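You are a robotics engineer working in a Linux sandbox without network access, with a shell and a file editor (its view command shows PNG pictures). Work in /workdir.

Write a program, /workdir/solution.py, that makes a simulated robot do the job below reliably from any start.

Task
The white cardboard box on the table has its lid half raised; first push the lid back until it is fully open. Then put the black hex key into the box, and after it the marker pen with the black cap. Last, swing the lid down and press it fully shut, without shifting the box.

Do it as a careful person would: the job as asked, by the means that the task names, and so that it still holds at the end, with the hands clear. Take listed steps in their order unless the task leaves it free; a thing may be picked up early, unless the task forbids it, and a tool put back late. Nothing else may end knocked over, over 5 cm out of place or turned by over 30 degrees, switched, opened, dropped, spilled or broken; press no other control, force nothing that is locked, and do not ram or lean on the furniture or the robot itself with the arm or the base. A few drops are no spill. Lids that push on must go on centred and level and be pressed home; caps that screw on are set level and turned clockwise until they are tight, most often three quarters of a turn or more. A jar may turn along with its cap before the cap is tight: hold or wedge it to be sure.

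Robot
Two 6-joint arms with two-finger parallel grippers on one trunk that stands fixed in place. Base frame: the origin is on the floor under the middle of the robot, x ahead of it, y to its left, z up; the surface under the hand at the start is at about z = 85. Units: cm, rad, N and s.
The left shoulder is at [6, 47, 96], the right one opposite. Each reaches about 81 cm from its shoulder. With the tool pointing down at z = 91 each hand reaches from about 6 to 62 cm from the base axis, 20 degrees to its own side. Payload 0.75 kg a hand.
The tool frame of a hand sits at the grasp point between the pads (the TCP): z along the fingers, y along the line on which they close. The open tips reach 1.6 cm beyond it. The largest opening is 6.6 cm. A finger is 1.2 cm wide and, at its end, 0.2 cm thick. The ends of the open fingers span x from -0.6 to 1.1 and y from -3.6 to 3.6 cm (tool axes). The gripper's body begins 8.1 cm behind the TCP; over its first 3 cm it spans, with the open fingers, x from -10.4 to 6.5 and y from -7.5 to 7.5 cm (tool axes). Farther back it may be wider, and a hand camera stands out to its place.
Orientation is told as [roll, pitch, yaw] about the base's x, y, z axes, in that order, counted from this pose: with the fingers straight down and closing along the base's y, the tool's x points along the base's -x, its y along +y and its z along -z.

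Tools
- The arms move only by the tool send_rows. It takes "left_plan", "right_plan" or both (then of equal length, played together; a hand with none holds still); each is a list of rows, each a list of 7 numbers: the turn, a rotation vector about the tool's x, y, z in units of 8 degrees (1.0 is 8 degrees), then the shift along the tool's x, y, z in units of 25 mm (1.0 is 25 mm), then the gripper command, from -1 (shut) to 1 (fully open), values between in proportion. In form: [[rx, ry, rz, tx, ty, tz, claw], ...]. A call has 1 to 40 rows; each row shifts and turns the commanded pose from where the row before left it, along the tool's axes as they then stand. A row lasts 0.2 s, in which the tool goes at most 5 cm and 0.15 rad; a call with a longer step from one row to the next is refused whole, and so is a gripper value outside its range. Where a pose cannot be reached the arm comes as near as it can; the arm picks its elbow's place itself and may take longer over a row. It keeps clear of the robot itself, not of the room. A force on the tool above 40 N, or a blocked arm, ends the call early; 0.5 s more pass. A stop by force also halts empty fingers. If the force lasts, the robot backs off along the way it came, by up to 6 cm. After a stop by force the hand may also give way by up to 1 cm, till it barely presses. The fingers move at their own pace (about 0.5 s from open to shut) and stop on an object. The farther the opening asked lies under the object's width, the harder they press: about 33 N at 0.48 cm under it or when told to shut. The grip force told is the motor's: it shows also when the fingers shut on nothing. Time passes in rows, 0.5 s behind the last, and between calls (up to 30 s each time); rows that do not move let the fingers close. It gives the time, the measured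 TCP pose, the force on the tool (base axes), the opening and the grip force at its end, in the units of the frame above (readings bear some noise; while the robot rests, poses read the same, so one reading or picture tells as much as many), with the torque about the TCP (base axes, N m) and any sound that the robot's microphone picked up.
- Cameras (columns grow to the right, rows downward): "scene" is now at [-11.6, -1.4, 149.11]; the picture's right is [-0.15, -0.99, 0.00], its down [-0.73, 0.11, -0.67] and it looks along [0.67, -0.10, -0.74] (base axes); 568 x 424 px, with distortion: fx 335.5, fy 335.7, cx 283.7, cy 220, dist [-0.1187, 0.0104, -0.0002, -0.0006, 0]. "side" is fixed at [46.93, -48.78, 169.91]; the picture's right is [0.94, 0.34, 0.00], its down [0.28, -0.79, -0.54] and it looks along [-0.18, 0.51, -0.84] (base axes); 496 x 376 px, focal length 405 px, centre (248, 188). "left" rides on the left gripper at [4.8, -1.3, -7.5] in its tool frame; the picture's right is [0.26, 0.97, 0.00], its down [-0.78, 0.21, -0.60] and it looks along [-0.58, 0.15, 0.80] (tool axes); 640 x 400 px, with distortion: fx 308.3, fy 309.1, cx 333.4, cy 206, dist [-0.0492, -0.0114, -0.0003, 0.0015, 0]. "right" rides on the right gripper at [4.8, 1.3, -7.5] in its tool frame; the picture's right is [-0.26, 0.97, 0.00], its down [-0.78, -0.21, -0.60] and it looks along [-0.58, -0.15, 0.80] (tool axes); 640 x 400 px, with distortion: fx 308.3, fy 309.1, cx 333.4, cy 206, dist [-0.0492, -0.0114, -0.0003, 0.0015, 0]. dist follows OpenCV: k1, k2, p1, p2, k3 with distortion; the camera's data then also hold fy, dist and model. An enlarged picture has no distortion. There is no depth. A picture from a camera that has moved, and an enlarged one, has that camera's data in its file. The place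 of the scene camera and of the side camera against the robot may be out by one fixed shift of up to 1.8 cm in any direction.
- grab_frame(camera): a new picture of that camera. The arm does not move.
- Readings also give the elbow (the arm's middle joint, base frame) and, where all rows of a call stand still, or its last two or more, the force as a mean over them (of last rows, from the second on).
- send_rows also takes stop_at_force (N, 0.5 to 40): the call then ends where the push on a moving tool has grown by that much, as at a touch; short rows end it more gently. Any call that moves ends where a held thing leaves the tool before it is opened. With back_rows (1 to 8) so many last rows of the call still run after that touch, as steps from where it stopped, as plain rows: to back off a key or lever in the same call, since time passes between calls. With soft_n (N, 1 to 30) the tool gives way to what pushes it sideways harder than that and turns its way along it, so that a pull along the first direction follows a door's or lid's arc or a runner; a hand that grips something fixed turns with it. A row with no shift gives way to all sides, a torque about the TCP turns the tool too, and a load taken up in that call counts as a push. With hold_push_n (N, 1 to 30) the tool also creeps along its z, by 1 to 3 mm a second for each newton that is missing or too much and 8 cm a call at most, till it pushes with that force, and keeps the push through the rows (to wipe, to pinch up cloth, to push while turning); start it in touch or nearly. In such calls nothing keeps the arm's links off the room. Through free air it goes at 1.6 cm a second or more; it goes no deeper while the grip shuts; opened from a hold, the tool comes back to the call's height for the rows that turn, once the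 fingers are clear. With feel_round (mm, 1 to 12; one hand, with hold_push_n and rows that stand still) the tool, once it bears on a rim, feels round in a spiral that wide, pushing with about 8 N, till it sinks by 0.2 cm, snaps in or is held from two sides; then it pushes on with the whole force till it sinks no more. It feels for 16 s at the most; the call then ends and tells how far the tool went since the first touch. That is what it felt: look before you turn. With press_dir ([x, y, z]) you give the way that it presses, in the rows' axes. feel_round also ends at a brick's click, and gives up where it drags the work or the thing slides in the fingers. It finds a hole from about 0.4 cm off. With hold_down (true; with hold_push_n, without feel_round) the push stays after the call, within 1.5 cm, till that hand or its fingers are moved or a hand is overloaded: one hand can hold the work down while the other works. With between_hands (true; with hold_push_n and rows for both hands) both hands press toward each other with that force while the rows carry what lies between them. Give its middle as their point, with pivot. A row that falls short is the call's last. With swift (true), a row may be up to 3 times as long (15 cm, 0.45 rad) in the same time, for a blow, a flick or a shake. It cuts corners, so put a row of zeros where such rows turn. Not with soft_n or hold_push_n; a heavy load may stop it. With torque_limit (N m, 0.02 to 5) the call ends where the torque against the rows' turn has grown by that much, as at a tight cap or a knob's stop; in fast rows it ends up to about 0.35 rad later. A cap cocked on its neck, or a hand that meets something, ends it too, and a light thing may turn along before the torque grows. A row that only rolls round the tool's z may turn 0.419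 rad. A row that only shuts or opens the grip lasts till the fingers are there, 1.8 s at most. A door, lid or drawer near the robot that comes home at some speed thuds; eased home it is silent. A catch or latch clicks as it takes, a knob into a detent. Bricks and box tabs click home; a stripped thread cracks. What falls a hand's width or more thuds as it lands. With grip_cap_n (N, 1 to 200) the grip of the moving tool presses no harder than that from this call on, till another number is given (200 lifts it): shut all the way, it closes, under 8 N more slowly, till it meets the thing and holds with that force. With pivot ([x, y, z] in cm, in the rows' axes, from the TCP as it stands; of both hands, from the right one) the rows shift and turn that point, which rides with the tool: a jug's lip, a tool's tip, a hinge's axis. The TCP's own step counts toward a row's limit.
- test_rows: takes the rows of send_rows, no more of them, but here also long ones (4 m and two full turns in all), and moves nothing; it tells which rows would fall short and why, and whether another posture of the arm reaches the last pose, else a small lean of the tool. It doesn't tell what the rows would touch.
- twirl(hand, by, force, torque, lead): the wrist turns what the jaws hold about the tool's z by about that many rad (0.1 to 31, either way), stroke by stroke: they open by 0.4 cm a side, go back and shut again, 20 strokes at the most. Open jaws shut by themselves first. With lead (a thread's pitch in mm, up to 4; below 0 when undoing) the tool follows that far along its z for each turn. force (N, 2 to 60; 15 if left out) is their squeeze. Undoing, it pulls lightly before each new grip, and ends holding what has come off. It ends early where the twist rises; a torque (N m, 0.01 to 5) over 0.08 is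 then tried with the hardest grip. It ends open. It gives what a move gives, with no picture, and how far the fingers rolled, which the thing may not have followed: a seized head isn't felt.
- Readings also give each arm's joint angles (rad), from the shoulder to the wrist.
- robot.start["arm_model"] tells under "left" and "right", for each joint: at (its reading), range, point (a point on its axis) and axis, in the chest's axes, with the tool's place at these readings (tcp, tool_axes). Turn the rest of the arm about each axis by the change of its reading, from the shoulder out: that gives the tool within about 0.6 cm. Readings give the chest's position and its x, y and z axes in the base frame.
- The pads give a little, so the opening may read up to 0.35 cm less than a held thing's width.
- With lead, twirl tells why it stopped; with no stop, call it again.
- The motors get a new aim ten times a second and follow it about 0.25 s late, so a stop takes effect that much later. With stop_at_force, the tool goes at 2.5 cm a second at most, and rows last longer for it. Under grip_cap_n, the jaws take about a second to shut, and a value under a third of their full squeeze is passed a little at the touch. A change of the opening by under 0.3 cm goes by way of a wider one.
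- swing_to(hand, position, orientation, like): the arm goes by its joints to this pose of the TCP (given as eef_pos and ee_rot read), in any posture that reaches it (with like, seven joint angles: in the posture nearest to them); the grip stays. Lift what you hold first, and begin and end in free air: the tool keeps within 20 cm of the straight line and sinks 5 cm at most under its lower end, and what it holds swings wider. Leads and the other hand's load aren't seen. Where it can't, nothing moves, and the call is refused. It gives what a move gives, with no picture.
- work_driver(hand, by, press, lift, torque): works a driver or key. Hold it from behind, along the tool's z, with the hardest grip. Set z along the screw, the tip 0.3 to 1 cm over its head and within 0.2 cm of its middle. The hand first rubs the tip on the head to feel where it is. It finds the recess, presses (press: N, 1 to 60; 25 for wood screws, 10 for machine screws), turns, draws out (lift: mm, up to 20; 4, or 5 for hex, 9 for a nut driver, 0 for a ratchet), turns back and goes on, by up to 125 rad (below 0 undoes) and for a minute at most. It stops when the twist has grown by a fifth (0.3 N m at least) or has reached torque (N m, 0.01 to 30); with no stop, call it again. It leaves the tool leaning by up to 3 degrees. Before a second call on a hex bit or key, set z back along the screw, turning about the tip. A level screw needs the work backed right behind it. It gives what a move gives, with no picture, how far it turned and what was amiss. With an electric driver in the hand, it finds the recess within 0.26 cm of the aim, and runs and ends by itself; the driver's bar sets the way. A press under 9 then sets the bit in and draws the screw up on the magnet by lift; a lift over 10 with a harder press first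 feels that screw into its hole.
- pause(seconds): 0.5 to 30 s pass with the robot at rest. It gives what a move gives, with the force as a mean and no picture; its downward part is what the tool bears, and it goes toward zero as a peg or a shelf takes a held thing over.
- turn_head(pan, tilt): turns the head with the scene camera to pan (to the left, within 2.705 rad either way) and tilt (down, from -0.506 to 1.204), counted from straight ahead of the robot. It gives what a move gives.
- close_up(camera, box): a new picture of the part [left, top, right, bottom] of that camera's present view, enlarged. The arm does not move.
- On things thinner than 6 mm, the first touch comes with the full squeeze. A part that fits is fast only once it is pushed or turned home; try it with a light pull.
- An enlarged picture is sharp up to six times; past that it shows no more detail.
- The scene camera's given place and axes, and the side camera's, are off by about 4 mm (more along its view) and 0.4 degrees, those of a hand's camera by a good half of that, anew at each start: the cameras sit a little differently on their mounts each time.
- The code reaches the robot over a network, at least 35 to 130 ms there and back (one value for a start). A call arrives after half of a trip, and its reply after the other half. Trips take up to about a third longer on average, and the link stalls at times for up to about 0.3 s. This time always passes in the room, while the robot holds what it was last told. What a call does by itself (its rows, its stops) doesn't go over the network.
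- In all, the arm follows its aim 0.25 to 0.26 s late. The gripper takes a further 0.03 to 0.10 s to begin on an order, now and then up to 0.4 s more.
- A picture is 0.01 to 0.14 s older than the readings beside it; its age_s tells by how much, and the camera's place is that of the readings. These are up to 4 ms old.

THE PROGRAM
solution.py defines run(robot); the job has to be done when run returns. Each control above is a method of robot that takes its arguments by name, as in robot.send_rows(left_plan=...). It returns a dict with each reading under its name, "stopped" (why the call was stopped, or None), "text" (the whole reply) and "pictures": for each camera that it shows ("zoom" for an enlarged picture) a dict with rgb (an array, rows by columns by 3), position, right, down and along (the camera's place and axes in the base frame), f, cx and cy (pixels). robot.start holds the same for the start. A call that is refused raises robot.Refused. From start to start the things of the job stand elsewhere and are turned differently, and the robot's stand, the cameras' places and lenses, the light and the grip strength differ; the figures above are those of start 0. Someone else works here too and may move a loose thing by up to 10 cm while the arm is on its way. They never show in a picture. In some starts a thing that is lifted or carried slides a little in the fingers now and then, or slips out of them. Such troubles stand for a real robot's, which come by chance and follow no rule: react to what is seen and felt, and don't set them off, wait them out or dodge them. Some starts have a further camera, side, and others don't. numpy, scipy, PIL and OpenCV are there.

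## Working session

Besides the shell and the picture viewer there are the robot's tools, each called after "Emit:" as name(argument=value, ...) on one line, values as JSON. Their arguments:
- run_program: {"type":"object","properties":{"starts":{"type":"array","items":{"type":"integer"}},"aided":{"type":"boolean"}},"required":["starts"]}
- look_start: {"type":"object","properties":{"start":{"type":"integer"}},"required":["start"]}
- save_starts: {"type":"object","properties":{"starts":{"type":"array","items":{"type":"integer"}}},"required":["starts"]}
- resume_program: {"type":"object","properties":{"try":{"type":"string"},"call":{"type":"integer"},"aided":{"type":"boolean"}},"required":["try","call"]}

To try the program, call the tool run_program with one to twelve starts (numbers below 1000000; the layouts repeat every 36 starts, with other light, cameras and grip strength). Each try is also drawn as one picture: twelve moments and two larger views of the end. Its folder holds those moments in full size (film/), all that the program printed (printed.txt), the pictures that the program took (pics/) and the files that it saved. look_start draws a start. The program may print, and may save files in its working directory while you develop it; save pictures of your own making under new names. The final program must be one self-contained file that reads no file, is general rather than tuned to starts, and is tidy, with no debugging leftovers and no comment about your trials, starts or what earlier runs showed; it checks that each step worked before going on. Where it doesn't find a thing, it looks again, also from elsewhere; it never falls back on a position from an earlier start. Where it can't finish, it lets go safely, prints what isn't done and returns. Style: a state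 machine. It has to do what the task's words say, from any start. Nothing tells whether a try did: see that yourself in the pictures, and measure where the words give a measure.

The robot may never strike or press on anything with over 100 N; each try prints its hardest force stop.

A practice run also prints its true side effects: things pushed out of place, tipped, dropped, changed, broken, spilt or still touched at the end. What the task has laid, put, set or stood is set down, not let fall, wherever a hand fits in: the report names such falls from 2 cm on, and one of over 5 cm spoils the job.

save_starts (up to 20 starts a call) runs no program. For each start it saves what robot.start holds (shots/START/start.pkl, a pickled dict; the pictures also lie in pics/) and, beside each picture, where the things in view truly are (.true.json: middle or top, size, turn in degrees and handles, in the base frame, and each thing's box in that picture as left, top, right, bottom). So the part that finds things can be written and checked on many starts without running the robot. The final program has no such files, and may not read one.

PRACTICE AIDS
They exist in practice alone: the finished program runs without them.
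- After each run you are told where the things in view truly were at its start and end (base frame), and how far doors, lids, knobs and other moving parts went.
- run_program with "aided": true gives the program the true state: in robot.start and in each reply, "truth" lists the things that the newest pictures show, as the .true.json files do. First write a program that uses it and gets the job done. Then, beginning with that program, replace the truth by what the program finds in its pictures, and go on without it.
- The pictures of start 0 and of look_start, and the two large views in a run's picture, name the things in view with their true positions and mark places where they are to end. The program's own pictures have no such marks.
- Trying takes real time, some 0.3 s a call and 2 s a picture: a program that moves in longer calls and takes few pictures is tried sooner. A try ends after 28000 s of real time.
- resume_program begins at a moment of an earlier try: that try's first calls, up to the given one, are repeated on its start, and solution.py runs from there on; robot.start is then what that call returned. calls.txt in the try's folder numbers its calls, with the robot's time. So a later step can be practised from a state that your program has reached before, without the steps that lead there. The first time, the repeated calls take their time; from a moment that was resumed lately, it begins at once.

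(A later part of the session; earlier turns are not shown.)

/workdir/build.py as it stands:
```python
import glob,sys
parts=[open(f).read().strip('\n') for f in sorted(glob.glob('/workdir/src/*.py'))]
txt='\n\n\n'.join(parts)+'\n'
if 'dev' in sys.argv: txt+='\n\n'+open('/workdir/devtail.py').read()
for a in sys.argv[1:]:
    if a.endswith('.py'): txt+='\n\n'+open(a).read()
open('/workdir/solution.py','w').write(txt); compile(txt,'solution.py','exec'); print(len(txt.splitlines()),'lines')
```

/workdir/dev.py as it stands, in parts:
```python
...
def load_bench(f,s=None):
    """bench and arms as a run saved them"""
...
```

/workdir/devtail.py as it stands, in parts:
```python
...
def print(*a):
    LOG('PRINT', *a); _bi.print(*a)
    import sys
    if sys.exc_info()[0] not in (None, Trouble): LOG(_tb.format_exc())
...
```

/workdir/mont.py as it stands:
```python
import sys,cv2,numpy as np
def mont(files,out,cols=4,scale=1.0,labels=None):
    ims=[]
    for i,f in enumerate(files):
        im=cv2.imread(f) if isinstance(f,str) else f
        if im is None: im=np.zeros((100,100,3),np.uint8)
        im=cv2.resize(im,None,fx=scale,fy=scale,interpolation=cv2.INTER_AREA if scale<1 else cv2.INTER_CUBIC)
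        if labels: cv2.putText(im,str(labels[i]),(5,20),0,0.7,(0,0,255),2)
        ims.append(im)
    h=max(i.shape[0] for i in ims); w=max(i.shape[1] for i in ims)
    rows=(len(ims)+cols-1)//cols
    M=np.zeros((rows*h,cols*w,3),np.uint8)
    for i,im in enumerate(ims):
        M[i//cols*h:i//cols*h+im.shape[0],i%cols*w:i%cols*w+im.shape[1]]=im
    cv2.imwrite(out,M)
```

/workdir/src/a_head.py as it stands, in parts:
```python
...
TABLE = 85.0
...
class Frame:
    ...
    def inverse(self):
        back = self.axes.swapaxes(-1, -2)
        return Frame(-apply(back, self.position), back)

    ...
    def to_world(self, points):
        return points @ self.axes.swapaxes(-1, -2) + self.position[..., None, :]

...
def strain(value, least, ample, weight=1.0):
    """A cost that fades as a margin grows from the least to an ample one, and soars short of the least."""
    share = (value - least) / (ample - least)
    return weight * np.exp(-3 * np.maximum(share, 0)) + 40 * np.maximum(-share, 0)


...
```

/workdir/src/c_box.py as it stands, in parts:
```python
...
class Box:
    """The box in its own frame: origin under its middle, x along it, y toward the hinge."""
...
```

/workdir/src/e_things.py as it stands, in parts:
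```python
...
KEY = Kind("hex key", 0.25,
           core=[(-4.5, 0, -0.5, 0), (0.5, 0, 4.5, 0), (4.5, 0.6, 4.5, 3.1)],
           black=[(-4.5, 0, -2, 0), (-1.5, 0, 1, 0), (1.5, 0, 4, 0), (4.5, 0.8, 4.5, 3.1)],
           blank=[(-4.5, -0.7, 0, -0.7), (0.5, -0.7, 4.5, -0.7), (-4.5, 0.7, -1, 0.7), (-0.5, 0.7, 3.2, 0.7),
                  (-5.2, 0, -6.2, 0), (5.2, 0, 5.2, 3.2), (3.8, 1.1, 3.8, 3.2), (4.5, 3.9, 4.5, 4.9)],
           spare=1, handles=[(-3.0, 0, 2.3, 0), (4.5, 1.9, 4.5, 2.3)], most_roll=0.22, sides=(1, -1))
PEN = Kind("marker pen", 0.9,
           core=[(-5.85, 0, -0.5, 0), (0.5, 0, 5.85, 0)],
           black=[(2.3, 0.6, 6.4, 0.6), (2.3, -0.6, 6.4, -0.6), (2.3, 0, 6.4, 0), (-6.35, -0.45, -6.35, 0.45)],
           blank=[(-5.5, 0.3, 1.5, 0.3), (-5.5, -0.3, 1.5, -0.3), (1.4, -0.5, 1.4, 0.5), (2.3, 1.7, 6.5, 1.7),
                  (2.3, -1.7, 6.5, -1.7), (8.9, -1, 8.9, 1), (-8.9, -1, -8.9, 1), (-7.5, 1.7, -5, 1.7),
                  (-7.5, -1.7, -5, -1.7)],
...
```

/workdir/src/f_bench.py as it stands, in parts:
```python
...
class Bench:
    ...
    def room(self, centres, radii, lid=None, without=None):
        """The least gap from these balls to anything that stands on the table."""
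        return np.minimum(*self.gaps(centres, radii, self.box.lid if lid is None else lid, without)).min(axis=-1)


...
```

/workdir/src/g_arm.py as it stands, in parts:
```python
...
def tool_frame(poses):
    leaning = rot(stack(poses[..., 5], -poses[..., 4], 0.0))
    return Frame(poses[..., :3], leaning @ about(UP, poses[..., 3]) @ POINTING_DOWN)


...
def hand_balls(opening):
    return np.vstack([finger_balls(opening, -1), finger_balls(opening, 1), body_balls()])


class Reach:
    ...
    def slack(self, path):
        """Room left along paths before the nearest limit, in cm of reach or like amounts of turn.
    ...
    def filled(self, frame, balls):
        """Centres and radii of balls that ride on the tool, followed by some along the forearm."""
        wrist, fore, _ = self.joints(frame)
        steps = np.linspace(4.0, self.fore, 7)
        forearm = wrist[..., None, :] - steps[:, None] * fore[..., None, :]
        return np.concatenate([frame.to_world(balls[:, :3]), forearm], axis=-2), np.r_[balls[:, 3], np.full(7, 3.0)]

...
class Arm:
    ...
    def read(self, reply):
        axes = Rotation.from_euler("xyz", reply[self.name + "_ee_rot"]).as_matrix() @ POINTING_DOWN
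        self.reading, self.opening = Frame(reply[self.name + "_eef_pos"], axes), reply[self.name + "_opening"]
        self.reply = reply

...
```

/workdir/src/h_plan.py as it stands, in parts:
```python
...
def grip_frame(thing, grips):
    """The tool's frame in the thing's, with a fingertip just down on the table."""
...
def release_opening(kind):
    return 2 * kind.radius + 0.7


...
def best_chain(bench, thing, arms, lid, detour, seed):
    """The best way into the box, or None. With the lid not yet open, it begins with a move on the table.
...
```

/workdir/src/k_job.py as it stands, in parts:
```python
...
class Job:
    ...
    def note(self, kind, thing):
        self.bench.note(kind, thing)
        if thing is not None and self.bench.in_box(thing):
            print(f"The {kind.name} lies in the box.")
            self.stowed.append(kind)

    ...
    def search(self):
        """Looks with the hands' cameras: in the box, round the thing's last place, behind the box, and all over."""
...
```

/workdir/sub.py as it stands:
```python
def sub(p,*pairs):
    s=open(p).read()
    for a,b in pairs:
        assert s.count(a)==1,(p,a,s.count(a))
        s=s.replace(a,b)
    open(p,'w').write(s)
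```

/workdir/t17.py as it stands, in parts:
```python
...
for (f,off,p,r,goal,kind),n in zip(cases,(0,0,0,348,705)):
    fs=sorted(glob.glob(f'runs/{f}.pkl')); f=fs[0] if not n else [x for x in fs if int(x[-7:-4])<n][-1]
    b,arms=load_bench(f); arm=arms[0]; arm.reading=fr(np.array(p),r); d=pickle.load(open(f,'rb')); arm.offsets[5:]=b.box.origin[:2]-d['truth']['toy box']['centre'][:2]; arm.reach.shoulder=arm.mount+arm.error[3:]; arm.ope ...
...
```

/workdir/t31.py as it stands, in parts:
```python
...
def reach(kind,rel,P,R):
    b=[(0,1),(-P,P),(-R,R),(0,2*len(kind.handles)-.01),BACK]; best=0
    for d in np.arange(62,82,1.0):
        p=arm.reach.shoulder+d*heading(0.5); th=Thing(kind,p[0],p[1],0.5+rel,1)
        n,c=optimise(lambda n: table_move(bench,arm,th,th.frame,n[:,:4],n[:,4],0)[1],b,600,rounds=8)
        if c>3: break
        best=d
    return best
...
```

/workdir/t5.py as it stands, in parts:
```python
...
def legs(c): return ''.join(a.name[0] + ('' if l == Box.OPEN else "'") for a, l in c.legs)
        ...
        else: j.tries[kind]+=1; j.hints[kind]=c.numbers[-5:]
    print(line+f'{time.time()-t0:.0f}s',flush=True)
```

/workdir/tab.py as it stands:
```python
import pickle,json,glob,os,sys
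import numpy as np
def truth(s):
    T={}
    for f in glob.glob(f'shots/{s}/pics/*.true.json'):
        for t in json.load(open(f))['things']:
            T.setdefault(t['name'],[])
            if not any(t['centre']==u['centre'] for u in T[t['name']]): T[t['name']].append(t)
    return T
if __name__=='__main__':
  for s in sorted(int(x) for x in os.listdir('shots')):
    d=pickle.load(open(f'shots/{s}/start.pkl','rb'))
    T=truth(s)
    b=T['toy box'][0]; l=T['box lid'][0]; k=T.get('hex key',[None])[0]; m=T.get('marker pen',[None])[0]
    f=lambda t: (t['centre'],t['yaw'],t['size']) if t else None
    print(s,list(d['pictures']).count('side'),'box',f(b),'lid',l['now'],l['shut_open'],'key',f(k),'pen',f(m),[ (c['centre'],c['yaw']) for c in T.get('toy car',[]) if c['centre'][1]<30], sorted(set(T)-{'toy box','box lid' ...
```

```bash
cd /workdir; cat src/h_plan.py
```

```text
# ---------------------------------------------------------------- planning: ways and looks

def reach_cost(arm, frames):
    return strain(arm.reach.slack(frames).min(axis=-1), 0.5, 4.0, 1.0)


def drop_risk(bench, x, height):
    """The cost of carrying a thing for a cm: should it slip, it bounces about as far as it falls."""
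    return 0.001 * height + 0.06 * np.exp(np.minimum((bench.edge - x) / np.maximum(0.9 * height, 1.0), 1.0))


def plan_way_in(arm, wary):
    """Waypoints to the parking place.

    A hand so far out at the side that the bench's post may stand in its way goes close round its shoulder; if wary,
    so does any hand beyond the shoulder.
    """
    pose, outward = arm.pose, np.sign(arm.mount[1])
    beside = outward * (pose[1] - arm.mount[1])
    if beside < (5 if wary else 22):
        return arm.parking[None]
    drawn_back = np.r_[arm.mount[:2] + (0, outward * max(beside, 14)), pose[2:4], 0, 0]
    arc = [np.r_[arm.mount + 14 * heading(outward * bearing) + 20 * UP, outward * yaw, 0, 0]
           for bearing, yaw in ((1.6, -0.2), (1.1, -0.6), (0.6, -0.6))]
    return np.array([drawn_back, *arc, arm.parking])


def plan_route(bench, arm, goal, effort):
    """Three waypoints from where the hand is to a pose, the least gap on the way to each, and the route's cost."""
    start, hand, loaded = arm.pose, hand_balls(arm.opening), len(arm.load) > 0
    near_end = np.linspace(0.15, 1, 7)[:, None] ** 1.6

    def margins(poses):
        """The gaps to the table, round the hand and round its load; and the arm's slack."""
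        frames = tool_frame(poses)
        height = height_of(frames, np.vstack([hand, arm.load]))
        gaps = [1.5 * (height - 1.5) if loaded else 0.5 * height, bench.room(*arm.reach.filled(frames, hand))]
        if loaded:
            gaps.append(bench.room(frames.to_world(arm.load[:, :3]), arm.load[:, 3]))
        return np.array(gaps), arm.reach.slack(frames)

    def path_of(numbers):
        first, second = arm.reach.raised(start, *numbers.T[:5]), arm.reach.raised(goal, *numbers.T[5:])
        return np.concatenate([start + near_end * (first - start)[:, None], between(first, second, count),
                               goal + near_end[-2::-1] * (second - goal)[:, None]], axis=1)

    def needed(path, end, gaps_there):
        """The gaps to keep, which grow with the distance from a tight end of the route."""
        least, away = np.minimum(0.6 * gaps_there, gaps_there - 0.3), length(path[..., :3] - end[:3])
        return np.maximum(np.minimum(least + 0.08 * away, 1.8), np.minimum(least + 0.4 * away, 0.3))

    def cost(numbers):
        path = path_of(numbers)
        gaps, slack = margins(path)
        spare = (gaps - np.minimum(needed(path, start, start_gaps), needed(path, goal, goal_gaps))).min(axis=0)
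        toll = 0.012 + loaded * drop_risk(bench, path[:, 1:, 0], path[:, 1:, 2] - TABLE)
        return (strain(spare.min(axis=1), 0.0, 2.0, 0.6) + 1.5 * np.exp(-0.5 * np.maximum(spare, 0)).mean(axis=1)
                + strain(slack.min(axis=1), least_slack, least_slack + 2, 0.5)
                + (toll * apart(path[:, 1:], path[:, :-1])).sum(axis=1))

    (start_gaps, start_slack), (goal_gaps, goal_slack) = margins(start[None, None]), margins(goal[None, None])
    least_slack = min(0.5, start_slack.min() - 0.3, goal_slack.min() - 0.3)
    count = 6 + int(length(goal[:3] - start[:3]) / 2.5 + 4 * abs(goal[3] - start[3]))
    bounds = [(0, 24), (-4, 24), (-0.3, 0.6), (-12, 12), (-0.4, 0.4)] * 2
    numbers, total = optimise(cost, bounds, 400 * effort, np.zeros(10), rounds=10)
    path = path_of(numbers[None])[0]
    gaps = [part.min() for part in np.split(margins(path)[0].min(axis=0), [7, 7 + count])]
    return np.array([path[6], path[6 + count], goal]), gaps, total


def sees(box, arm, frames, points):
    """Which points the camera of the open hand sees from these frames."""
    hidden = arm.eye.lookup(arm.behind_fingers(WIDE), arm.eye.project(frames.to_local(points)), True)
    return ~hidden & ~box.hides(box.to_local(points), box.to_local(frames.to_world(arm.eye.position[None])))


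def plan_look(bench, arm, points, distance, like=None):
    """A pose from which the open hand's camera sees most of these points, not unlike a given one, and its cost."""
    eye, middle = arm.eye, points.mean(axis=0)
    balls, bearing = hand_balls(WIDE), arm.reach.bearing(middle)
    turn, keep_turn = (np.array([bearing, 0, 0]), 0.05) if like is None else (like[3:], 0.35)

    def poses(numbers):
        turned = np.c_[np.zeros((len(numbers), 3)), numbers[:, :3]]
        spot = eye.position + numbers[:, 5:] * unit(eye.rays(numbers[:, 3:5]))
        return shifted(turned, middle - apply(tool_frame(turned).axes, spot))

    def cost(numbers):
        frames = tool_frame(poses(numbers))
        seen, sight = sees(bench.box, arm, frames, points), unit(frames.to_world(eye.position[None])[:, 0] - middle)
        gap = np.minimum(bench.room(*arm.reach.filled(frames, balls)), height_of(frames, balls))
        return (4 * (1 - seen.mean(axis=1)) + 1.5 * (1 - sight[:, 2])
                + 0.8 * np.abs(numbers[:, 5] / distance - 1) + keep_turn * np.abs(numbers[:, 0] - turn[0])
                + 0.5 * length(numbers[:, 1:3] - turn[1:]) + reach_cost(arm, frames[:, None])
                + strain(gap, 2.5 if arm.looks else 4.5, 6.5, 0.4))

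    bounds = [(bearing - 2.8, bearing + 2.8), (-1, 1), (-1, 1), (0.2 * eye.width, 0.8 * eye.width),
              (0.1 * eye.height, 0.8 * eye.height), (0.9 * distance, 55)]
    numbers, total = optimise(cost, bounds, 2000)
    return arm.reach.poses(tool_frame(poses(numbers[None])[0])), total


# ---------------------------------------------------------------- planning: the lid

class Stroke:
    """One push that swings the lid from one angle to another, with the shut fingers or one of the open ones.

    Its nine numbers: the tool's yaw and lean, the fingertip's place along and out from the hinge, and how much the
    yaw, the lean and the latter change on the way.
    """

    STAND_OFF, DRAW_BACK = 1.6, 4.0

    def __init__(self, bench, arm, end, finger):
        self.bench, self.box, self.arm, self.end = bench, bench.box, arm, end
        self.pressing = end == 0
        self.start = max(self.box.lid, np.radians(12)) if self.pressing else self.box.lid
        self.side = 1 if end > self.start else -1
        self.opening = WIDE if finger else 0.0
        self.tip = TIP + finger * WIDE / 2 * LEFT
        self.pusher = np.vstack([finger_balls(self.opening, side) for side in (-1, 1) if side != -finger])
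        self.balls = np.vstack([self.pusher, body_balls()] + ([finger_balls(WIDE, -finger)] if finger else []))
        bearing = arm.reach.bearing(self.box.origin)
        places = [(-4, 4), (9.2, 9.7)] if self.pressing else [(-8.6, 8.6), (5.5, 9.7)]
        bounds = [(bearing - 2.8, bearing + 2.8), (-1.1, 1.1), (-1.1, 1.1), *places,
                  (-0.6, 0.6), (-0.6, 0.6), (-0.6, 0.6), (0, 0) if self.pressing else (-2, 2)]
        self.numbers, self.cost = optimise(self._cost, bounds, 1600)

    def _touch(self, along, out, off):
        """How far the finger's balls must stand back from the lid to just touch it."""
        radii = self.pusher[:, 3]
        beyond = np.maximum(np.abs(along) - Box.HALF_LENGTH, 0) ** 2 + np.maximum(out - Box.LID, 0) ** 2
        flap = Box.FLAP * (out > Box.LID - 0.6) * (self.side > 0)
        back = flap - self.side * off + np.sqrt(np.maximum(radii ** 2 - beyond, 0))
        return np.where(beyond < radii ** 2, back, -4.0).max(axis=-1)

    def _poses(self, numbers, count):
        """The poses from hovering before the push to hovering after it, their lid angles, and the contact's slant."""
        shares = np.linspace(0, 1, count)[:, None]
        lids = self.start + shares[:, 0] * (self.end - self.start)
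        now = numbers[:, None, :5] + shares * np.insert(numbers[:, None, 5:], 3, 0, axis=-1)
        turned = np.concatenate([np.zeros(now.shape[:2] + (3,)), now[..., :3]], axis=-1)
        axes = tool_frame(turned).axes
        outward, inner = Box.lid_axes(lids)
        away = self.side * inner @ self.box.axes.T
        place = self.box.to_world(Box.HINGE + now[..., 3:4] * AHEAD + now[..., 4:] * outward) - apply(axes, self.tip)
        local = self.box.to_local(Frame(place, axes).to_world(self.pusher[:, :3])).astype(np.float32)
        along, out, off = self.box.from_lid(local, np.float32(lids[:, None]))
        back = self._touch(along, out, off)
        misses = ((1, 0), (-1, 0), (0, -1), (0, 1 if self.pressing else 2.3))
        slants = [np.abs(self._touch(along + a, out + b, off) - back) / abs(a + b) for a, b in misses]
        pushing = shifted(turned, place + back[..., None] * away)
        ready = shifted(pushing[:, [0, -1]], self.STAND_OFF * away[[0, -1]])
        hover = shifted(ready, -self.DRAW_BACK * axes[:, [0, -1]][..., 2])
        poses = np.concatenate([hover[:, :1], ready[:, :1], pushing, ready[:, 1:], hover[:, 1:]], axis=1)
        return poses, np.pad(lids, 2, "edge"), np.max(slants, axis=(0, 2))

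    def _cost(self, numbers):
        poses, lids, slant = self._poses(numbers, 3 + int(abs(self.end - self.start) / 0.3))
        frames = tool_frame(poses)
        to_lid, to_rest = self.bench.gaps(*self.arm.reach.filled(frames, self.balls), lids[:, None])
        to_lid[:, 1:-1, :len(self.pusher)] = np.inf
        to_rest[:, :, :len(self.pusher)] += 0.6 * self.pressing
        gap = np.minimum(np.minimum(to_lid, to_rest).min(axis=-1), height_of(frames, self.balls)).min(axis=-1)
        leverage = np.minimum(numbers[:, 4], numbers[:, 4] + numbers[:, 8])
        lean = length(poses[..., 4:])
        return (strain(gap, 0.9, 2.6) + strain(-slant, -1.3, 0.0, 1.5) + strain(leverage, 5.0, 10.0, 0.4)
                + reach_cost(self.arm, frames) + 0.1 * length(numbers[:, 5:8]) + 0.15 * lean.max(axis=1) ** 2
                + self.pressing * (0.04 * np.abs(numbers[:, 3]) + 0.7 * lean[:, -1] ** 2))

    def path(self):
        poses, _, _ = self._poses(self.numbers[None], 2 + int(abs(self.end - self.start) / 0.09))
        return self.arm.reach.poses(tool_frame(poses[0]))


def plan_stroke(bench, arms, ends):
    """The best push toward the first of these lid angles, or if that is awkward toward a later one."""
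    best = None
    for rank, end in enumerate(ends):
        for finger in (0,) if end == 0 else (0, 1, -1):
            for arm in arms:
                if length(bench.box.origin - arm.mount) < 86:
                    stroke = Stroke(bench, arm, end, finger)
                    stroke.cost += 0.35 * rank
                    best = stroke if best is None or stroke.cost < best.cost else best
            if best is not None and best.cost < 0.75 + 0.35 * rank:
                return best
    return best


# ---------------------------------------------------------------- planning: the key and the pen
#
# A grip is four numbers: how far along a handle, the tool's pitch and roll against it, and a choice of the handle
# and of which way round the hand is.

def grip_bounds(kind, most_pitch=0.65):
    return [(0, 1), (-most_pitch, most_pitch), (-kind.most_roll, kind.most_roll), (0, 2 * len(kind.handles) - 0.01)]


def grip_frame(thing, grips):
    """The tool's frame in the thing's, with a fingertip just down on the table."""
    share, pitch, roll, choice = np.moveaxis(grips, -1, 0)
    handle, radius = thing.kind.handles[choice.astype(int) // 2] * (1, thing.side, 1), thing.kind.radius
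    along = handle[..., 1, :] - handle[..., 0, :]
    axes = (about(UP, np.arctan2(along[..., 1], along[..., 0])) @ about(AHEAD, roll) @ about(LEFT, pitch)
            @ about(UP, np.pi * np.floor(choice)) @ POINTING_DOWN)
    x, y, z = np.moveaxis(np.abs(axes[..., 2, :]), -1, 0)
    depth = TIP[2] - (radius - 0.55 * x - (radius + 0.2) * y) / z
    return Frame(handle[..., 0, :] + share[..., None] * along - apply(axes, stack(TIP[0], 0.0, depth)), axes)


def grip_cost(kind, grips):
    share, pitch, roll, choice = grips.T[:4]
    leaning = 0.7 * (pitch / 0.65) ** 2 + 5 * np.maximum(np.abs(pitch) - 0.65, 0) + 0.9 * (roll / kind.most_roll) ** 2
    return 0.7 * (share - 0.7) ** 2 + leaning + choice // 2


def approach_opening(kind):
    return 2 * kind.radius + 2.0


def release_opening(kind):
    return 2 * kind.radius + 0.7


def handling(bench, arm, thing, lying, grip, hovering, opening, lid):
    """A straight move between a hover and gripping the thing as it lies: its poses, and the hand's and thing's gaps."""
    down = arm.reach.poses(lying @ grip)
    poses = np.concatenate([down[:, None], between(down, arm.reach.raised(down, *hovering), 4)], axis=1)
    frames = tool_frame(poses)
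    hand_gap = bench.room(*arm.reach.filled(frames, hand_balls(opening)), lid, thing.kind)
    carried = (frames @ grip.inverse()[:, None]).to_world(thing.core)
    return poses, frames, carried, hand_gap, bench.room(carried, thing.kind.radius, lid, thing.kind)


def table_move(bench, arm, thing, lying, grips, back, lid):
    """Picking the thing from the table or setting it down there: the poses from the table up, and the cost."""
    kind = thing.kind
    poses, frames, _, hand_gap, thing_gap = handling(bench, arm, thing, lying, grip_frame(thing, grips), (4.5, back),
                                                     approach_opening(kind), lid)
    squeeze = np.minimum(thing_gap.min(axis=1) - np.minimum(thing_gap[:, 0], 1.5), 0)
    return poses, (strain(hand_gap.min(axis=1), 0.4, 2.0) + reach_cost(arm, frames) + 0.02 * np.abs(back)
                   + strain(height_of(frames[:, 0], body_balls()), 1.5, 4.0) - squeeze
                   + strain(frames[:, 0].to_world(TIP[None])[:, 0, 0] - bench.edge, 0.7, 3.5))


def box_move(bench, arm, thing, grips, numbers):
    """Setting the thing down in the open box: the poses from the floor up, where it comes to lie, and the cost."""
    kind, box = thing.kind, bench.box
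    x, y, yaw, pitch, roll, lift, *hovering = numbers.T
    grip = grip_frame(thing, grips)
    axes = about(UP, box.yaw + yaw) @ about(AHEAD, roll) @ about(LEFT, pitch)
    resting = Frame(box.to_world(stack(x, y, Box.FLOOR)), axes)
    lowest = np.minimum(height_of(resting, np.c_[thing.core, np.full(len(thing.core), kind.radius)]),
                        height_of(resting @ grip, hand_balls(release_opening(kind))))
    rise = Box.FLOOR + lift - lowest
    poses, frames, carried, hand_gap, thing_gap = handling(bench, arm, thing, resting.shifted(rise[:, None] * UP), grip,
                                                           hovering, release_opening(kind), Box.OPEN)
    fall = carried[:, 0, :, 2].mean(axis=1) - TABLE - Box.FLOOR - kind.radius
    inside = -box.outside(box.to_local(carried[:, 0])).max(axis=1) - kind.radius
    over_rim = np.minimum(carried[:, -1, :, 2].min(axis=1) - TABLE - kind.radius,
                          height_of(frames[:, -1], hand_balls(0.0))) - Box.HEIGHT
    cost = (0.3 * fall ** 2 + strain(-fall, -4.0, -3.0) + strain(hand_gap.min(axis=1), 0.45, 1.8, 1.3)
            + strain(np.minimum(thing_gap.min(axis=1), inside), 0.6, 2.8) + strain(over_rim, 1.2, 2.2, 0.2)
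            + reach_cost(arm, frames) + 0.02 * np.abs(hovering[1]) + 0.4 * np.abs(hovering[2]) + 0.2 * np.abs(roll))
    return poses, resting, cost


def plan_laying(bench, arm):
    """The poses, from the table up, of an arc that draws a dangling thing down flat on a bare place nearby."""
    start, balls = arm.pose, hand_balls(WIDE / 2)
    along, up = np.array([(9, 1.6), (9, 2.7), (9, 6), (4.5, 11), (0, 14.5)]).T * [[arm.dangling], [1]]

    def frames_of(numbers):
        x, y, yaw = numbers.T[..., None]
        return tool_frame(stack(x + along * np.cos(yaw), y + along * np.sin(yaw), TABLE + up, yaw, 0.0, 0.0))

    def cost(numbers):
        frames = frames_of(numbers)
        return (strain(bench.room(*arm.reach.filled(frames, balls)).min(axis=1), 1.0, 4.0) + reach_cost(arm, frames)
                + strain(bench.bare_around(frames.position, None).min(axis=1), 2.5, 7.0)
                + 0.02 * apart(arm.reach.poses(frames[:, -1]), start))

    numbers, _ = optimise(cost, [(bench.front, 62), (-50, 50), (-np.pi, np.pi)], 3200)
    return arm.reach.poses(frames_of(numbers[None])[0])


Carry = namedtuple("Carry", "cost legs grip pick put spot numbers")
BACK = (-2.0, 4.0)


def plan_carry(bench, thing, legs, seed=()):
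    """The first of the carries that take the thing into the box.

    Each leg is an arm and the lid's angle at the time. The last leg ends in the box; any before it end on the table,
    where the next leg's arm can pick the thing up. The numbers begin with this grip and end with that arm's.
    """
    kind, (arm, lid) = thing.kind, legs[0]

    def into_box(grips, numbers):
        put, resting, cost = box_move(bench, arm, thing, grips, numbers)
        return put, resting, cost, 0.0

    def onto_table(grips, numbers):
        (x, y, yaw, back), onward = numbers.T[:4], numbers[:, 4:]
        lying = Frame(stack(x, y, TABLE + kind.radius), about(UP, yaw))
        put, cost = table_move(bench, arm, thing, lying, grips, back, lid)
        _, onward_cost = table_move(bench, legs[1][0], thing, lying, onward[:, :4], onward[:, 4], legs[1][1])
        bare = bench.bare_around(lying.to_world(thing.core), kind).min(axis=1) - kind.radius
        cost = cost + strain(bare, 0.3, 3.5, 0.7) + 25 * drop_risk(bench, x, 11.0) - 0.4
        return put, lying, cost, onward_cost + 1.5 * grip_cost(kind, onward)

    def rate(numbers):
        grips = numbers[:, :4]
        pick, pick_cost = table_move(bench, arm, thing, thing.frame, grips, numbers[:, 4], lid)
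        put, lying, cost, later = (onto_table if legs[1:] else into_box)(grips, numbers[:, 5:])
        return cost + pick_cost + grip_cost(kind, grips), later, pick, put, lying

    bounds = grip_bounds(kind, 0.9 if length(thing.frame.position - arm.mount) > 67 else 0.65) + [BACK]
    if legs[1:]:
        bounds += [(bench.front + 1, 62), (-35, 35), (-4.0, 4.0), BACK, *grip_bounds(kind), BACK]
    else:
        bounds += [(-4.5, 4.5), (-2.5, 2.5), (-np.pi / 2, 1.5 * np.pi), (-0.3, 0.3), (-0.5, 0.5), (0.5, 3.5),
                   (8.0, 13.0), (-2.0, 7.0), (-0.1, 0.4)]
    numbers, _ = optimise(lambda pool: sum(rate(pool)[:2]), bounds, 3200, seed, rounds=20)
    cost, _, pick, put, lying = rate(numbers[None])
    spot = Thing(kind, *lying.position[0, :2], np.arctan2(*lying.axes[0, 1::-1, 0]), thing.side)
    return Carry(cost[0], legs, numbers[:4], pick[0], put[0], spot, numbers)


def plan_chain(bench, thing, legs, seed, budget):
    """The first carry, with the cost of all the legs; planning stops where the budget is spent."""
    carry = plan_carry(bench, thing, legs, seed)
    if carry.cost >= IMPOSSIBLE:
        return carry._replace(cost=np.inf)
    if len(legs) == 1 or carry.cost >= budget:
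        return carry
    onward = plan_chain(bench, carry.spot, legs[1:], carry.numbers[-5:], budget - carry.cost)
    return carry._replace(cost=carry.cost + onward.cost)


def best_chain(bench, thing, arms, lid, detour, seed):
    """The best way into the box, or None. With the lid not yet open, it begins with a move on the table.

    Every stop on the table adds the detour to the cost.
    """
    def nearest_first(place, most):
        near = [arm for arm in arms if length(place - arm.mount) < most]
        return sorted(near, key=lambda arm: length(place - arm.mount))

    takers, pickers = nearest_first(bench.box.origin, 76), nearest_first(thing.frame.position, 81)
    chains = [[(arm, lid)] for arm in pickers if arm in takers and lid == Box.OPEN]
    chains += [[(arm, lid), (taker, Box.OPEN)] for taker in takers for arm in pickers]
    chains += [[(arm, lid), (taker, lid), (taker, Box.OPEN)] for taker in takers[:1] for arm in pickers
               if arm is not taker and lid != Box.OPEN]
    best, least = None, np.inf
    for legs in chains:
        extra = detour * (len(legs) - 1)
        if least > extra + 0.7 * len(legs) + 0.5:
            carry = plan_chain(bench, thing, legs, seed, least - extra)
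            if carry.cost + extra < least:
                least = carry.cost + extra
                best = carry._replace(cost=least)
    return best
```

```bash
cd /workdir; cat > t32.py <<'E'
import glob,re,sys,ast
for d in sorted(sum([glob.glob(f'runs/{p}_*') for p in sys.argv[1:]],[])):
    try: L=[l for l in open(d+'/moves.txt') if l[0]!=' ']
    except FileNotFoundError: continue
    out=[]; prev=None
    for l in L:
        m=re.search(r' o=(\S+) g=(\S+) .* key=(\[.*?\]|None) pen=(\[.*?\]|None)',l)
        if not m or m[1]=='None' or m[3]=='None' or m[4]=='None': continue
        cur=(float(m[1]),float(m[2]),ast.literal_eval(m[3]),ast.literal_eval(m[4]),l.split()[3])
        if prev and prev[4]==cur[4] and prev[1]>8 and cur[1]<3 and 0.1<prev[0]<2.4 and cur[0]-prev[0]<1.5:
            k=2 if prev[0]<1 else 3
            out.append(f"{'key' if k==2 else 'pen'}:{prev[k][2]-cur[k][2]:.1f}{'B' if cur[k][2]>(85.4 if k==2 else 86.05) else ''}")
        prev=cur
    print(d[5:],' '.join(out))
E
python t32.py 036 037 039 041; cat dev.py | head -80
```

```text
036_start8 key:0.1 key:0.1 key:3.3B pen:0.0 pen:1.1B
036_start91 key:1.5B pen:1.2B
036_start93 key:0.1 key:0.3B pen:0.1 pen:0.5B
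036_start94 key:2.3B pen:1.7B
036_start95 key:1.2B pen:0.0 pen:0.8B
036_start96 key:0.1 key:0.9B pen:0.1 pen:0.3B
037_start100 key:1.0B pen:0.1 pen:0.7B
037_start101 key:0.1 key:1.4B pen:0.1 pen:0.9B
037_start102 key:1.6B pen:0.0 pen:0.3B
037_start103 key:1.2B pen:0.4B
037_start104 key:1.0B pen:0.6B
037_start105 key:0.6 key:1.4B pen:0.2 pen:0.5B
037_start106 key:2.3B pen:1.8B
037_start107 key:1.4B pen:0.0 pen:-0.1B
037_start98 key:0.6B pen:0.1 pen:0.4B
037_start99 
039_start110 key:0.1 key:0.7B
039_start120 key:0.0 key:1.6B pen:0.0 pen:-0.8B pen:0.9B
039_start122 key:1.4B pen:0.9B pen:0.3 pen:0.7B
039_start124 key:0.8B pen:0.1B
039_start132 key:0.1 key:1.0B pen:0.1 pen:0.5B
039_start15 key:0.1 key:0.9B pen:0.2 pen:1.1B
039_start87 
039_start99 key:0.1 key:1.6B pen:0.0 pen:0.7B
041_start110 key:4.0B key:0.1 key:1.0B pen:0.0 pen:0.0B
041_start300 key:0.1 key:1.6B pen:0.2 pen:0.0 pen:1.8B
041_start301 key:3.2B pen:2.2B
041_start87 key:2.2B pen:-0.3B pen:0.4 pen:0.9B
import json,cv2,numpy as np,glob,pickle,time,os,sys
for _f in sorted(glob.glob('/workdir/src/*.py')): exec(compile(open(_f).read(),_f,'exec'))
from mont import *
from tab import truth
np.set_printoptions(precision=2,suppress=True,linewidth=180)
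def load(f):
    p=json.load(open(f.replace('.png','.json'))); p['rgb']=cv2.imread(f)[...,::-1]; return p
def start(s): return pickle.load(open(f'/workdir/shots/{s}/start.pkl','rb'))
def true_box(s):
    T=truth(s if os.path.exists(f'shots/{s}') else s%36); b=T['toy box'][0]
    return Box(*b['centre'][:2],np.radians(b['yaw']),np.radians(74.9))
def draw(v,b,k=1,crop=False):
    im=cv2.resize(v.rgb[...,::-1],None,fx=k,fy=k,interpolation=cv2.INTER_CUBIC)
    P,D=b.outline(0.7); h=b.hides(P,b.to_local(v.position)); px=v.project(b.to_world(P[~h]))*k+(k-1)/2
    for p in px: cv2.circle(im,tuple(np.rint(np.clip(p,-9e3,9e3)).astype(int)),1,(0,0,255),-1)
    if crop:
        c=px.mean(0).astype(int); im=im[max(0,c[1]-crop):c[1]+crop,max(0,c[0]-crop):c[0]+crop]
    return im
class Fake:
    class Refused(Exception): pass
    def __init__(self,s): self.start=start(s)
def load_bench(f,s=None):
    """bench and arms as a run saved them"""
    d=pickle.load(open(f,'rb')); s=int(f.split('start')[1].split('/')[0]) if s is None else s
    v=View.__new__(View); v.__dict__.update(d['view']); box=Box(*d['box'])
    things={k:Thing(k,*d['things'][k.name]) for k in (KEY,PEN) if k.name in d['things']}
    r=Fake(s%36); arms=[Arm(r,h) for h in ('left','right')]
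    for a,e in zip(arms,d['arms']):
        o=e['offsets']; a.__dict__.update({k:x for k,x in e.items() if k not in ('reading','offsets','doubt')}); a.reading=Frame(*e['reading']); a.offsets=o if len(o)==7 else np.r_[0,0,0,0,0,e.get('shift',(0,0))]; a.reach.shoulder=a.mount+np.r_[a.offsets[5:],0]
    return Bench(box,v,things),arms
def top_view(b,k=5):
    h=b.filled.sum(2); im=np.zeros(h.shape+(3,),np.uint8); im[b.bare]=(200,200,200); im[b.behind_box]=(120,160,120)
    im[h>0]=np.stack([0*h,255-h*18,255+0*h],-1)[h>0]
    im=cv2.resize(im[::-1,::-1],None,fx=k,fy=k,interpolation=cv2.INTER_NEAREST)
    px=lambda p:(int((b.CELLS[1]-.5-(p[1]-b.CORNER[1]))*k),int((b.CELLS[0]-.5-(p[0]-b.CORNER[0]))*k))
    for p in b.box.to_world(b.box.outline(0.7)[0]): cv2.circle(im,px(p),1,(255,0,0),-1)
    for t in b.things.values():
        for p in t.points: cv2.circle(im,px(p),2,(0,0,0),-1)
    return im
```

```bash
cd /workdir; ls runs/041_start301/*.pkl runs/036_start8/*.pkl runs/036_start94/*.pkl runs/037_start106/*.pkl runs/041_start87/*.pkl; for r in 036_start8 036_start94 037_start106 041_start87; do echo $r; grep -E "  plan (hex|mark)|plan_carry|PRINT" runs/$r/log.txt | grep -v "plan_carry" | cut -c1-140; done; cat src/a_head.py | sed -n 60,126p
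```

```text
runs/036_start8/bench_012.pkl
runs/036_start8/bench_103.pkl
runs/036_start8/bench_223.pkl
runs/036_start8/bench_414.pkl
runs/036_start8/bench_542.pkl
runs/036_start8/bench_619.pkl
runs/036_start8/bench_747.pkl
runs/036_start8/bench_770.pkl
runs/036_start8/bench_854.pkl
runs/036_start8/bench_897.pkl
runs/036_start94/bench_011.pkl
runs/036_start94/bench_110.pkl
runs/036_start94/bench_240.pkl
runs/036_start94/bench_280.pkl
runs/036_start94/bench_391.pkl
runs/036_start94/bench_474.pkl
runs/036_start94/bench_516.pkl
runs/037_start106/bench_012.pkl
runs/037_start106/bench_112.pkl
runs/037_start106/bench_236.pkl
runs/037_start106/bench_375.pkl
runs/037_start106/bench_457.pkl
runs/037_start106/bench_534.pkl
runs/037_start106/bench_574.pkl
runs/041_start301/bench_015.pkl
runs/041_start301/bench_101.pkl
runs/041_start301/bench_175.pkl
runs/041_start301/bench_359.pkl
runs/041_start301/bench_513.pkl
runs/041_start301/bench_598.pkl
runs/041_start301/bench_638.pkl
runs/041_start87/bench_013.pkl
runs/041_start87/bench_110.pkl
runs/041_start87/bench_276.pkl
runs/041_start87/bench_362.pkl
runs/041_start87/bench_494.pkl
runs/041_start87/bench_579.pkl
runs/041_start87/bench_620.pkl
036_start8
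[ 12    12s]   plan hex key lid 150 rl cost 5.33 grip [0.52 0.3  0.08 2.68] spot [ 37.8  -12.74] (11.7s)
[ 12    12s]   plan hex key lid 74 r'l cost 5.80 grip [0.74 0.31 0.06 2.62] spot [40.   -5.51] (16.4s)
[ 12    12s]   plan marker pen lid 150 rl cost 4.46 grip [0.98 0.17 0.   0.1 ] spot [ 39.09 -10.41] (10.2s)
[ 12    12s]   plan marker pen lid 74 r'l cost 4.23 grip [0.76 0.01 0.   1.96] spot [ 40.13 -11.54] (15.5s)
[103   138s]   plan hex key lid 150 rl cost 6.39 grip [ 0.21  0.34 -0.1   2.87] spot [ 40.42 -11.28] (8.8s)
[223   279s]   plan hex key lid 150 l cost 3.27 grip [1.   0.62 0.07 0.05] spot [51.89  7.16] (17.2s)
[348   469s] PRINT SET_DOWN: the box seems to have been moved
[414   535s]   plan hex key lid 150 r cost 4.21 grip [ 0.23  0.4  -0.01  0.11] spot [50.38  4.79] (20.1s)
[531   685s] PRINT The hex key lies in the box.
[542   699s]   plan marker pen lid 150 rl cost 5.03 grip [ 0.7   0.05 -0.04  1.82] spot [ 38.46 -11.59] (11.1s)
[619   799s]   plan marker pen lid 150 l cost 3.22 grip [ 0.29 -0.57  0.18  0.38] spot [51.09  8.8 ] (20.2s)
[760  1002s] PRINT The marker pen lies in the box.
[897  1168s] PRINT Done: key and pen are in the box, its lid is shut.
036_start94
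[ 11     6s]   plan hex key lid 150 r cost 2.25 grip [ 0.21 -0.35 -0.    1.41] spot [50.35 -0.16] (3.8s)
[ 11     6s]   plan marker pen lid 150 r cost 3.27 grip [ 0.01 -0.31 -0.23  0.2 ] spot [49.97  1.48] (11.1s)
[ 11     6s]   plan marker pen lid 75 r'l cost 3.73 grip [ 0.53 -0.05 -0.13  1.31] spot [36.65 -2.44] (9.2s)
[110   145s]   plan hex key lid 150 r cost 2.22 grip [ 0.54  0.24 -0.02  0.08] spot [50.23 -0.06] (3.3s)
[228   305s] PRINT The hex key lies in the box.
[240   316s]   plan marker pen lid 150 r cost 3.56 grip [ 0.86 -0.32 -0.18  1.78] spot [50.39  0.36] (9.7s)
[267   372s] PRINT FETCH: the marker pen is no longer under the hand
[280   384s]   plan marker pen lid 150 r cost 3.65 grip [ 0.36 -0.24 -0.15  0.09] spot [50.41  0.63] (8.7s)
[381   529s] PRINT The marker pen lies in the box.
[516   701s] PRINT Done: key and pen are in the box, its lid is shut.
037_start106
[ 12    11s]   plan hex key lid 150 rl cost 3.47 grip [0.52 0.13 0.03 1.27] spot [41.51 -8.6 ] (15.5s)
[ 12    11s]   plan hex key lid 75 r'l cost 4.13 grip [ 0.96  0.2  -0.    1.09] spot [37.54 -5.23] (17.5s)
[ 12    11s]   plan marker pen lid 150 rl cost 4.51 grip [0.9  0.06 0.11 0.11] spot [ 44.43 -11.58] (20.7s)
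[ 12    11s]   plan marker pen lid 75 r'l cost 4.97 grip [ 0.17 -0.07 -0.04  0.61] spot [ 43.56 -10.81] (24.3s)
[112   153s]   plan hex key lid 150 r cost 4.35 grip [ 0.81  0.45 -0.02  1.14] spot [47.71  7.47] (24.1s)
[225   326s] PRINT The hex key lies in the box.
[236   338s]   plan marker pen lid 150 r cost 4.02 grip [ 0.31 -0.32 -0.17  0.36] spot [48.18  6.97] (17.2s)
[365   527s] PRINT The marker pen lies in the box.
[574   768s] PRINT Done: key and pen are in the box, its lid is shut.
041_start87
[ 13    10s]   plan hex key lid 150 rl cost 3.97 grip [ 0.57 -0.06  0.04  1.86] spot [39.93 -8.34] (14.9s)
[ 13    10s]   plan hex key lid 74 r'l cost 4.17 grip [0.88 0.15 0.   1.45] spot [37.58 -3.03] (12.4s)
[ 13    10s]   plan marker pen lid 150 rl cost 4.13 grip [0.6  0.04 0.06 0.03] spot [37.67 -5.76] (9.1s)
[ 13    10s]   plan marker pen lid 74 r'l cost 4.29 grip [ 0.5  -0.06 -0.03  0.57] spot [37.6  -4.52] (14.6s)
[110   148s]   plan hex key lid 150 r cost 4.19 grip [ 0.46  0.44 -0.    0.73] spot [50.1   5.45] (16.0s)
[263   354s] PRINT The hex key lies in the box.
[276   368s]   plan marker pen lid 150 rl cost 4.14 grip [0.79 0.1  0.   0.89] spot [37.81 -5.4 ] (9.6s)
[362   478s]   plan marker pen lid 150 l cost 2.23 grip [ 0.16 -0.19  0.22  1.25] spot [51.97  5.48] (3.4s)
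[484   638s] PRINT The marker pen lies in the box.
[620   804s] PRINT Done: key and pen are in the box, its lid is shut.
    return rot(np.multiply.outer(angles, axis))


def apply(axes, vectors):
    return (axes @ np.asarray(vectors)[..., None])[..., 0]


class Frame:
    """A place with its axes, or a whole array of them."""

    def __init__(self, position, axes):
        self.position, self.axes = np.asarray(position, float), axes

    def __getitem__(self, index):
        return Frame(self.position[index], self.axes[index])

    def __matmul__(self, other):
        return Frame(self.position + apply(self.axes, other.position), self.axes @ other.axes)

    def inverse(self):
        back = self.axes.swapaxes(-1, -2)
        return Frame(-apply(back, self.position), back)

    def shifted(self, shift):
        return Frame(self.position + shift, self.axes)

    def to_world(self, points):
        return points @ self.axes.swapaxes(-1, -2) + self.position[..., None, :]

    def to_local(self, points):
        return (points - self.position[..., None, :]) @ self.axes


def strain(value, least, ample, weight=1.0):
    """A cost that fades as a margin grows from the least to an ample one, and soars short of the least."""
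    share = (value - least) / (ample - least)
    return weight * np.exp(-3 * np.maximum(share, 0)) + 40 * np.maximum(-share, 0)


def optimise(cost, bounds, count, seed=(), rounds=14):
    """The cheapest numbers within bounds, and their cost.

    Many numbers are drawn at random, some of them beginning with the seed. The best ones each start a line that is
    refined by ever finer changes, while the worse lines die out.
    """
    def rate(pool):
        flat = pool.reshape(-1, len(low))
        batches = np.array_split(flat, 1 + len(flat) // 250)
        return np.concatenate([cost(batch) for batch in batches]).reshape(pool.shape[:-1])

    low, high = np.array(bounds, float).T
    pool = RANDOM.uniform(low, high, (count, len(low)))
    pool[:1 if len(seed) == len(low) else count // 8, :len(seed)] = seed
    pool = np.clip(pool, low, high)
    costs = rate(pool)
    for step in range(rounds):
        lines = np.argsort(costs)[:max(2, int(count / 80 * 0.05 ** (step / rounds)))]
        pool, costs = pool[lines], costs[lines]
        shape = (len(lines), count // 6 // len(lines), len(low))
        change = RANDOM.normal(size=shape) * (RANDOM.random(shape) < 0.6) * RANDOM.uniform(0.2, 1.5, (*shape[:2], 1))
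        brood = np.clip(pool[:, None] + change * (high - low) * 0.14 * 0.07 ** (step / rounds), low, high)
        ratings = rate(brood)
        best = np.take_along_axis(brood, np.argsort(ratings)[:, :1 + shape[1] // 6, None], axis=1).mean(axis=1) - pool
        blends = np.clip(pool[:, None] + np.array([0, 1, 2, 3.5])[:, None] * best[:, None], low, high)
        brood, ratings = np.hstack([brood, blends]), np.hstack([ratings, rate(blends)])
        pool, costs = brood[np.arange(len(lines)), ratings.argmin(axis=1)], ratings.min(axis=1)
    return pool[costs.argmin()], costs.min()
```

```bash
cd /workdir; cat > t33.py <<'E'
import sys
exec(open('dev.py').read())
W=float(sys.argv[1])
src=open('src/h_plan.py').read().replace("cost = (0.3 * fall ** 2 +","cost = (0.3 * fall ** 2 + W * np.maximum(fall - 1.5, 0) +")
exec(src)
def fall_of(c,thing):
    g=grip_frame(thing,c.grip); return (tool_frame(c.put[0])@g.inverse()).to_world(thing.core)[:,2].mean()-TABLE-Box.FLOOR-thing.kind.radius
for f,kind in [('041_start301/bench_175',KEY),('041_start301/bench_359',PEN),('036_start8/bench_414',KEY),('036_start94/bench_110',KEY),('037_start106/bench_112',KEY),('037_start106/bench_236',PEN),('041_start87/bench_110',KEY)]:
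    b,arms=load_bench(f'runs/{f}.pkl'); t=b.things[kind]; t0=time.time(); s=''
    for i in range(3):
        c=best_chain(b,t,arms,Box.OPEN,0.8,() if i==0 else c.numbers[-5:])
        if c is None: s+=' None'; break
        s+=f" | {''.join(a.name[0] for a,_ in c.legs)} {c.cost:.2f}"
        if len(c.legs)==1: s+=f" fall {fall_of(c,t):.1f} grip {c.grip}"; break
        t=c.spot; b.note(kind,t)
    print(f,kind.name,s,f'{time.time()-t0:.0f}s',flush=True)
E
(python t33.py 0 > o1.txt &  python t33.py 2.0 > o2.txt; wait); cat o1.txt; echo; cat o2.txt
```

```text
041_start301/bench_175 hex key  | r 3.65 fall 1.9 grip [0.67 0.32 0.17 0.82] 19s
041_start301/bench_359 marker pen  | r 3.14 fall 2.2 grip [0.83 0.28 0.07 0.51] 12s
036_start8/bench_414 hex key  | r 4.65 fall 2.7 grip [0.24 0.41 0.01 0.  ] 22s
036_start94/bench_110 hex key  | r 2.24 fall 1.7 grip [ 0.06 -0.36 -0.03  0.33] 4s
037_start106/bench_112 hex key  | r 3.89 fall 2.4 grip [ 0.39  0.32 -0.12  0.36] 19s
037_start106/bench_236 marker pen  | r 4.17 fall 2.2 grip [ 0.01 -0.48 -0.11  0.59] 19s
041_start87/bench_110 hex key  | r 3.78 fall 2.2 grip [ 0.9  -0.32  0.11  1.94] 20s

041_start301/bench_175 hex key  | rr 3.89 | r 3.21 fall 1.5 grip [ 0.68  0.27 -0.01  1.76] 31s
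041_start301/bench_359 marker pen  | r 3.33 fall 1.5 grip [ 0.56  0.3  -0.22  0.89] 12s
036_start8/bench_414 hex key  | rl 6.10 | l 4.24 fall 1.6 grip [ 1.    0.62 -0.02  1.29] 43s
036_start94/bench_110 hex key  | r 2.42 fall 1.5 grip [ 0.17 -0.33 -0.02  1.56] 4s
037_start106/bench_112 hex key  | r 4.40 fall 1.9 grip [ 0.61  0.35 -0.04  1.68] 24s
037_start106/bench_236 marker pen  | rl 4.33 | l 2.58 fall 1.5 grip [ 0.83  0.41 -0.23  1.61] 21s
041_start87/bench_110 hex key  | rl 3.89 | l 2.40 fall 1.4 grip [ 0.21 -0.47  0.01  1.38] 23s
```

```bash
cd /workdir; python - <<'E'
from sub import sub
sub('t33.py',("""s+=f" fall {fall_of(c,t):.1f} grip {c.grip}"; break""","""a=c.legs[0][0]; fr=tool_frame(c.put); gap=b.room(*a.reach.filled(fr,hand_balls(release_opening(kind))),Box.OPEN,kind).min(); s+=f" fall {fall_of(c,t):.1f} gap {gap:.2f} slack {a.reach.slack(fr).min():.1f} grip {c.grip}"; break"""),
("""        if len(c.legs)==1: a=""","""        if len(c.legs)==1: a="""))
E
(python t33.py 0 > o1.txt &  python t33.py 1.5 > o2.txt; wait); cat o1.txt; echo; cat o2.txt
```

```text
041_start301/bench_175 hex key  | r 3.65 fall 1.9 gap 0.76 slack 1.0 grip [0.67 0.32 0.17 0.82] 20s
041_start301/bench_359 marker pen  | r 3.14 fall 2.2 gap 0.81 slack 1.4 grip [0.83 0.28 0.07 0.51] 11s
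036_start8/bench_414 hex key  | r 4.65 fall 2.7 gap 0.78 slack 0.9 grip [0.24 0.41 0.01 0.  ] 22s
036_start94/bench_110 hex key  | r 2.24 fall 1.7 gap 1.09 slack 1.9 grip [ 0.06 -0.36 -0.03  0.33] 4s
037_start106/bench_112 hex key  | r 3.89 fall 2.4 gap 0.78 slack 1.2 grip [ 0.39  0.32 -0.12  0.36] 19s
037_start106/bench_236 marker pen  | r 4.17 fall 2.2 gap 0.62 slack 1.2 grip [ 0.01 -0.48 -0.11  0.59] 19s
041_start87/bench_110 hex key  | r 3.78 fall 2.2 gap 0.73 slack 1.0 grip [ 0.9  -0.32  0.11  1.94] 20s

041_start301/bench_175 hex key  | rr 3.99 | r 3.14 fall 1.6 gap 0.61 slack 0.8 grip [0.66 0.21 0.1  1.45] 31s
041_start301/bench_359 marker pen  | r 3.50 fall 1.5 gap 0.63 slack 0.8 grip [ 0.12 -0.47 -0.26  1.31] 12s
036_start8/bench_414 hex key  | l 5.73 fall 2.0 gap 0.71 slack 1.3 grip [0.99 0.68 0.05 1.82] 21s
036_start94/bench_110 hex key  | r 2.16 fall 1.3 gap 1.05 slack 2.1 grip [ 0.27  0.26 -0.04  0.15] 4s
037_start106/bench_112 hex key  | rl 4.21 | l 2.41 fall 1.5 gap 1.15 slack 2.5 grip [0.98 0.54 0.07 0.83] 25s
037_start106/bench_236 marker pen  | rl 4.29 | l 2.44 fall 1.4 gap 0.96 slack 2.1 grip [ 0.82  0.35 -0.25  0.83] 22s
041_start87/bench_110 hex key  | rl 4.40 | l 2.90 fall 1.5 gap 0.82 slack 1.6 grip [1.   0.47 0.12 0.78] 42s
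```

```bash
cd /workdir; python - <<'E'
from sub import sub
sub('src/h_plan.py',
("""    cost = (0.3 * fall ** 2 + strain(-fall, -4.0, -3.0) + strain(hand_gap.min(axis=1), 0.45, 1.8, 1.3)
""","""    cost = (0.3 * fall ** 2 + 1.5 * np.maximum(fall - 1.5, 0) + strain(-fall, -4.0, -3.0)
            + strain(hand_gap.min(axis=1), 0.45, 1.8, 1.3)
"""))
E
awk 'length>120' src/*.py; python build.py dev
```

```text
2069 lines
```

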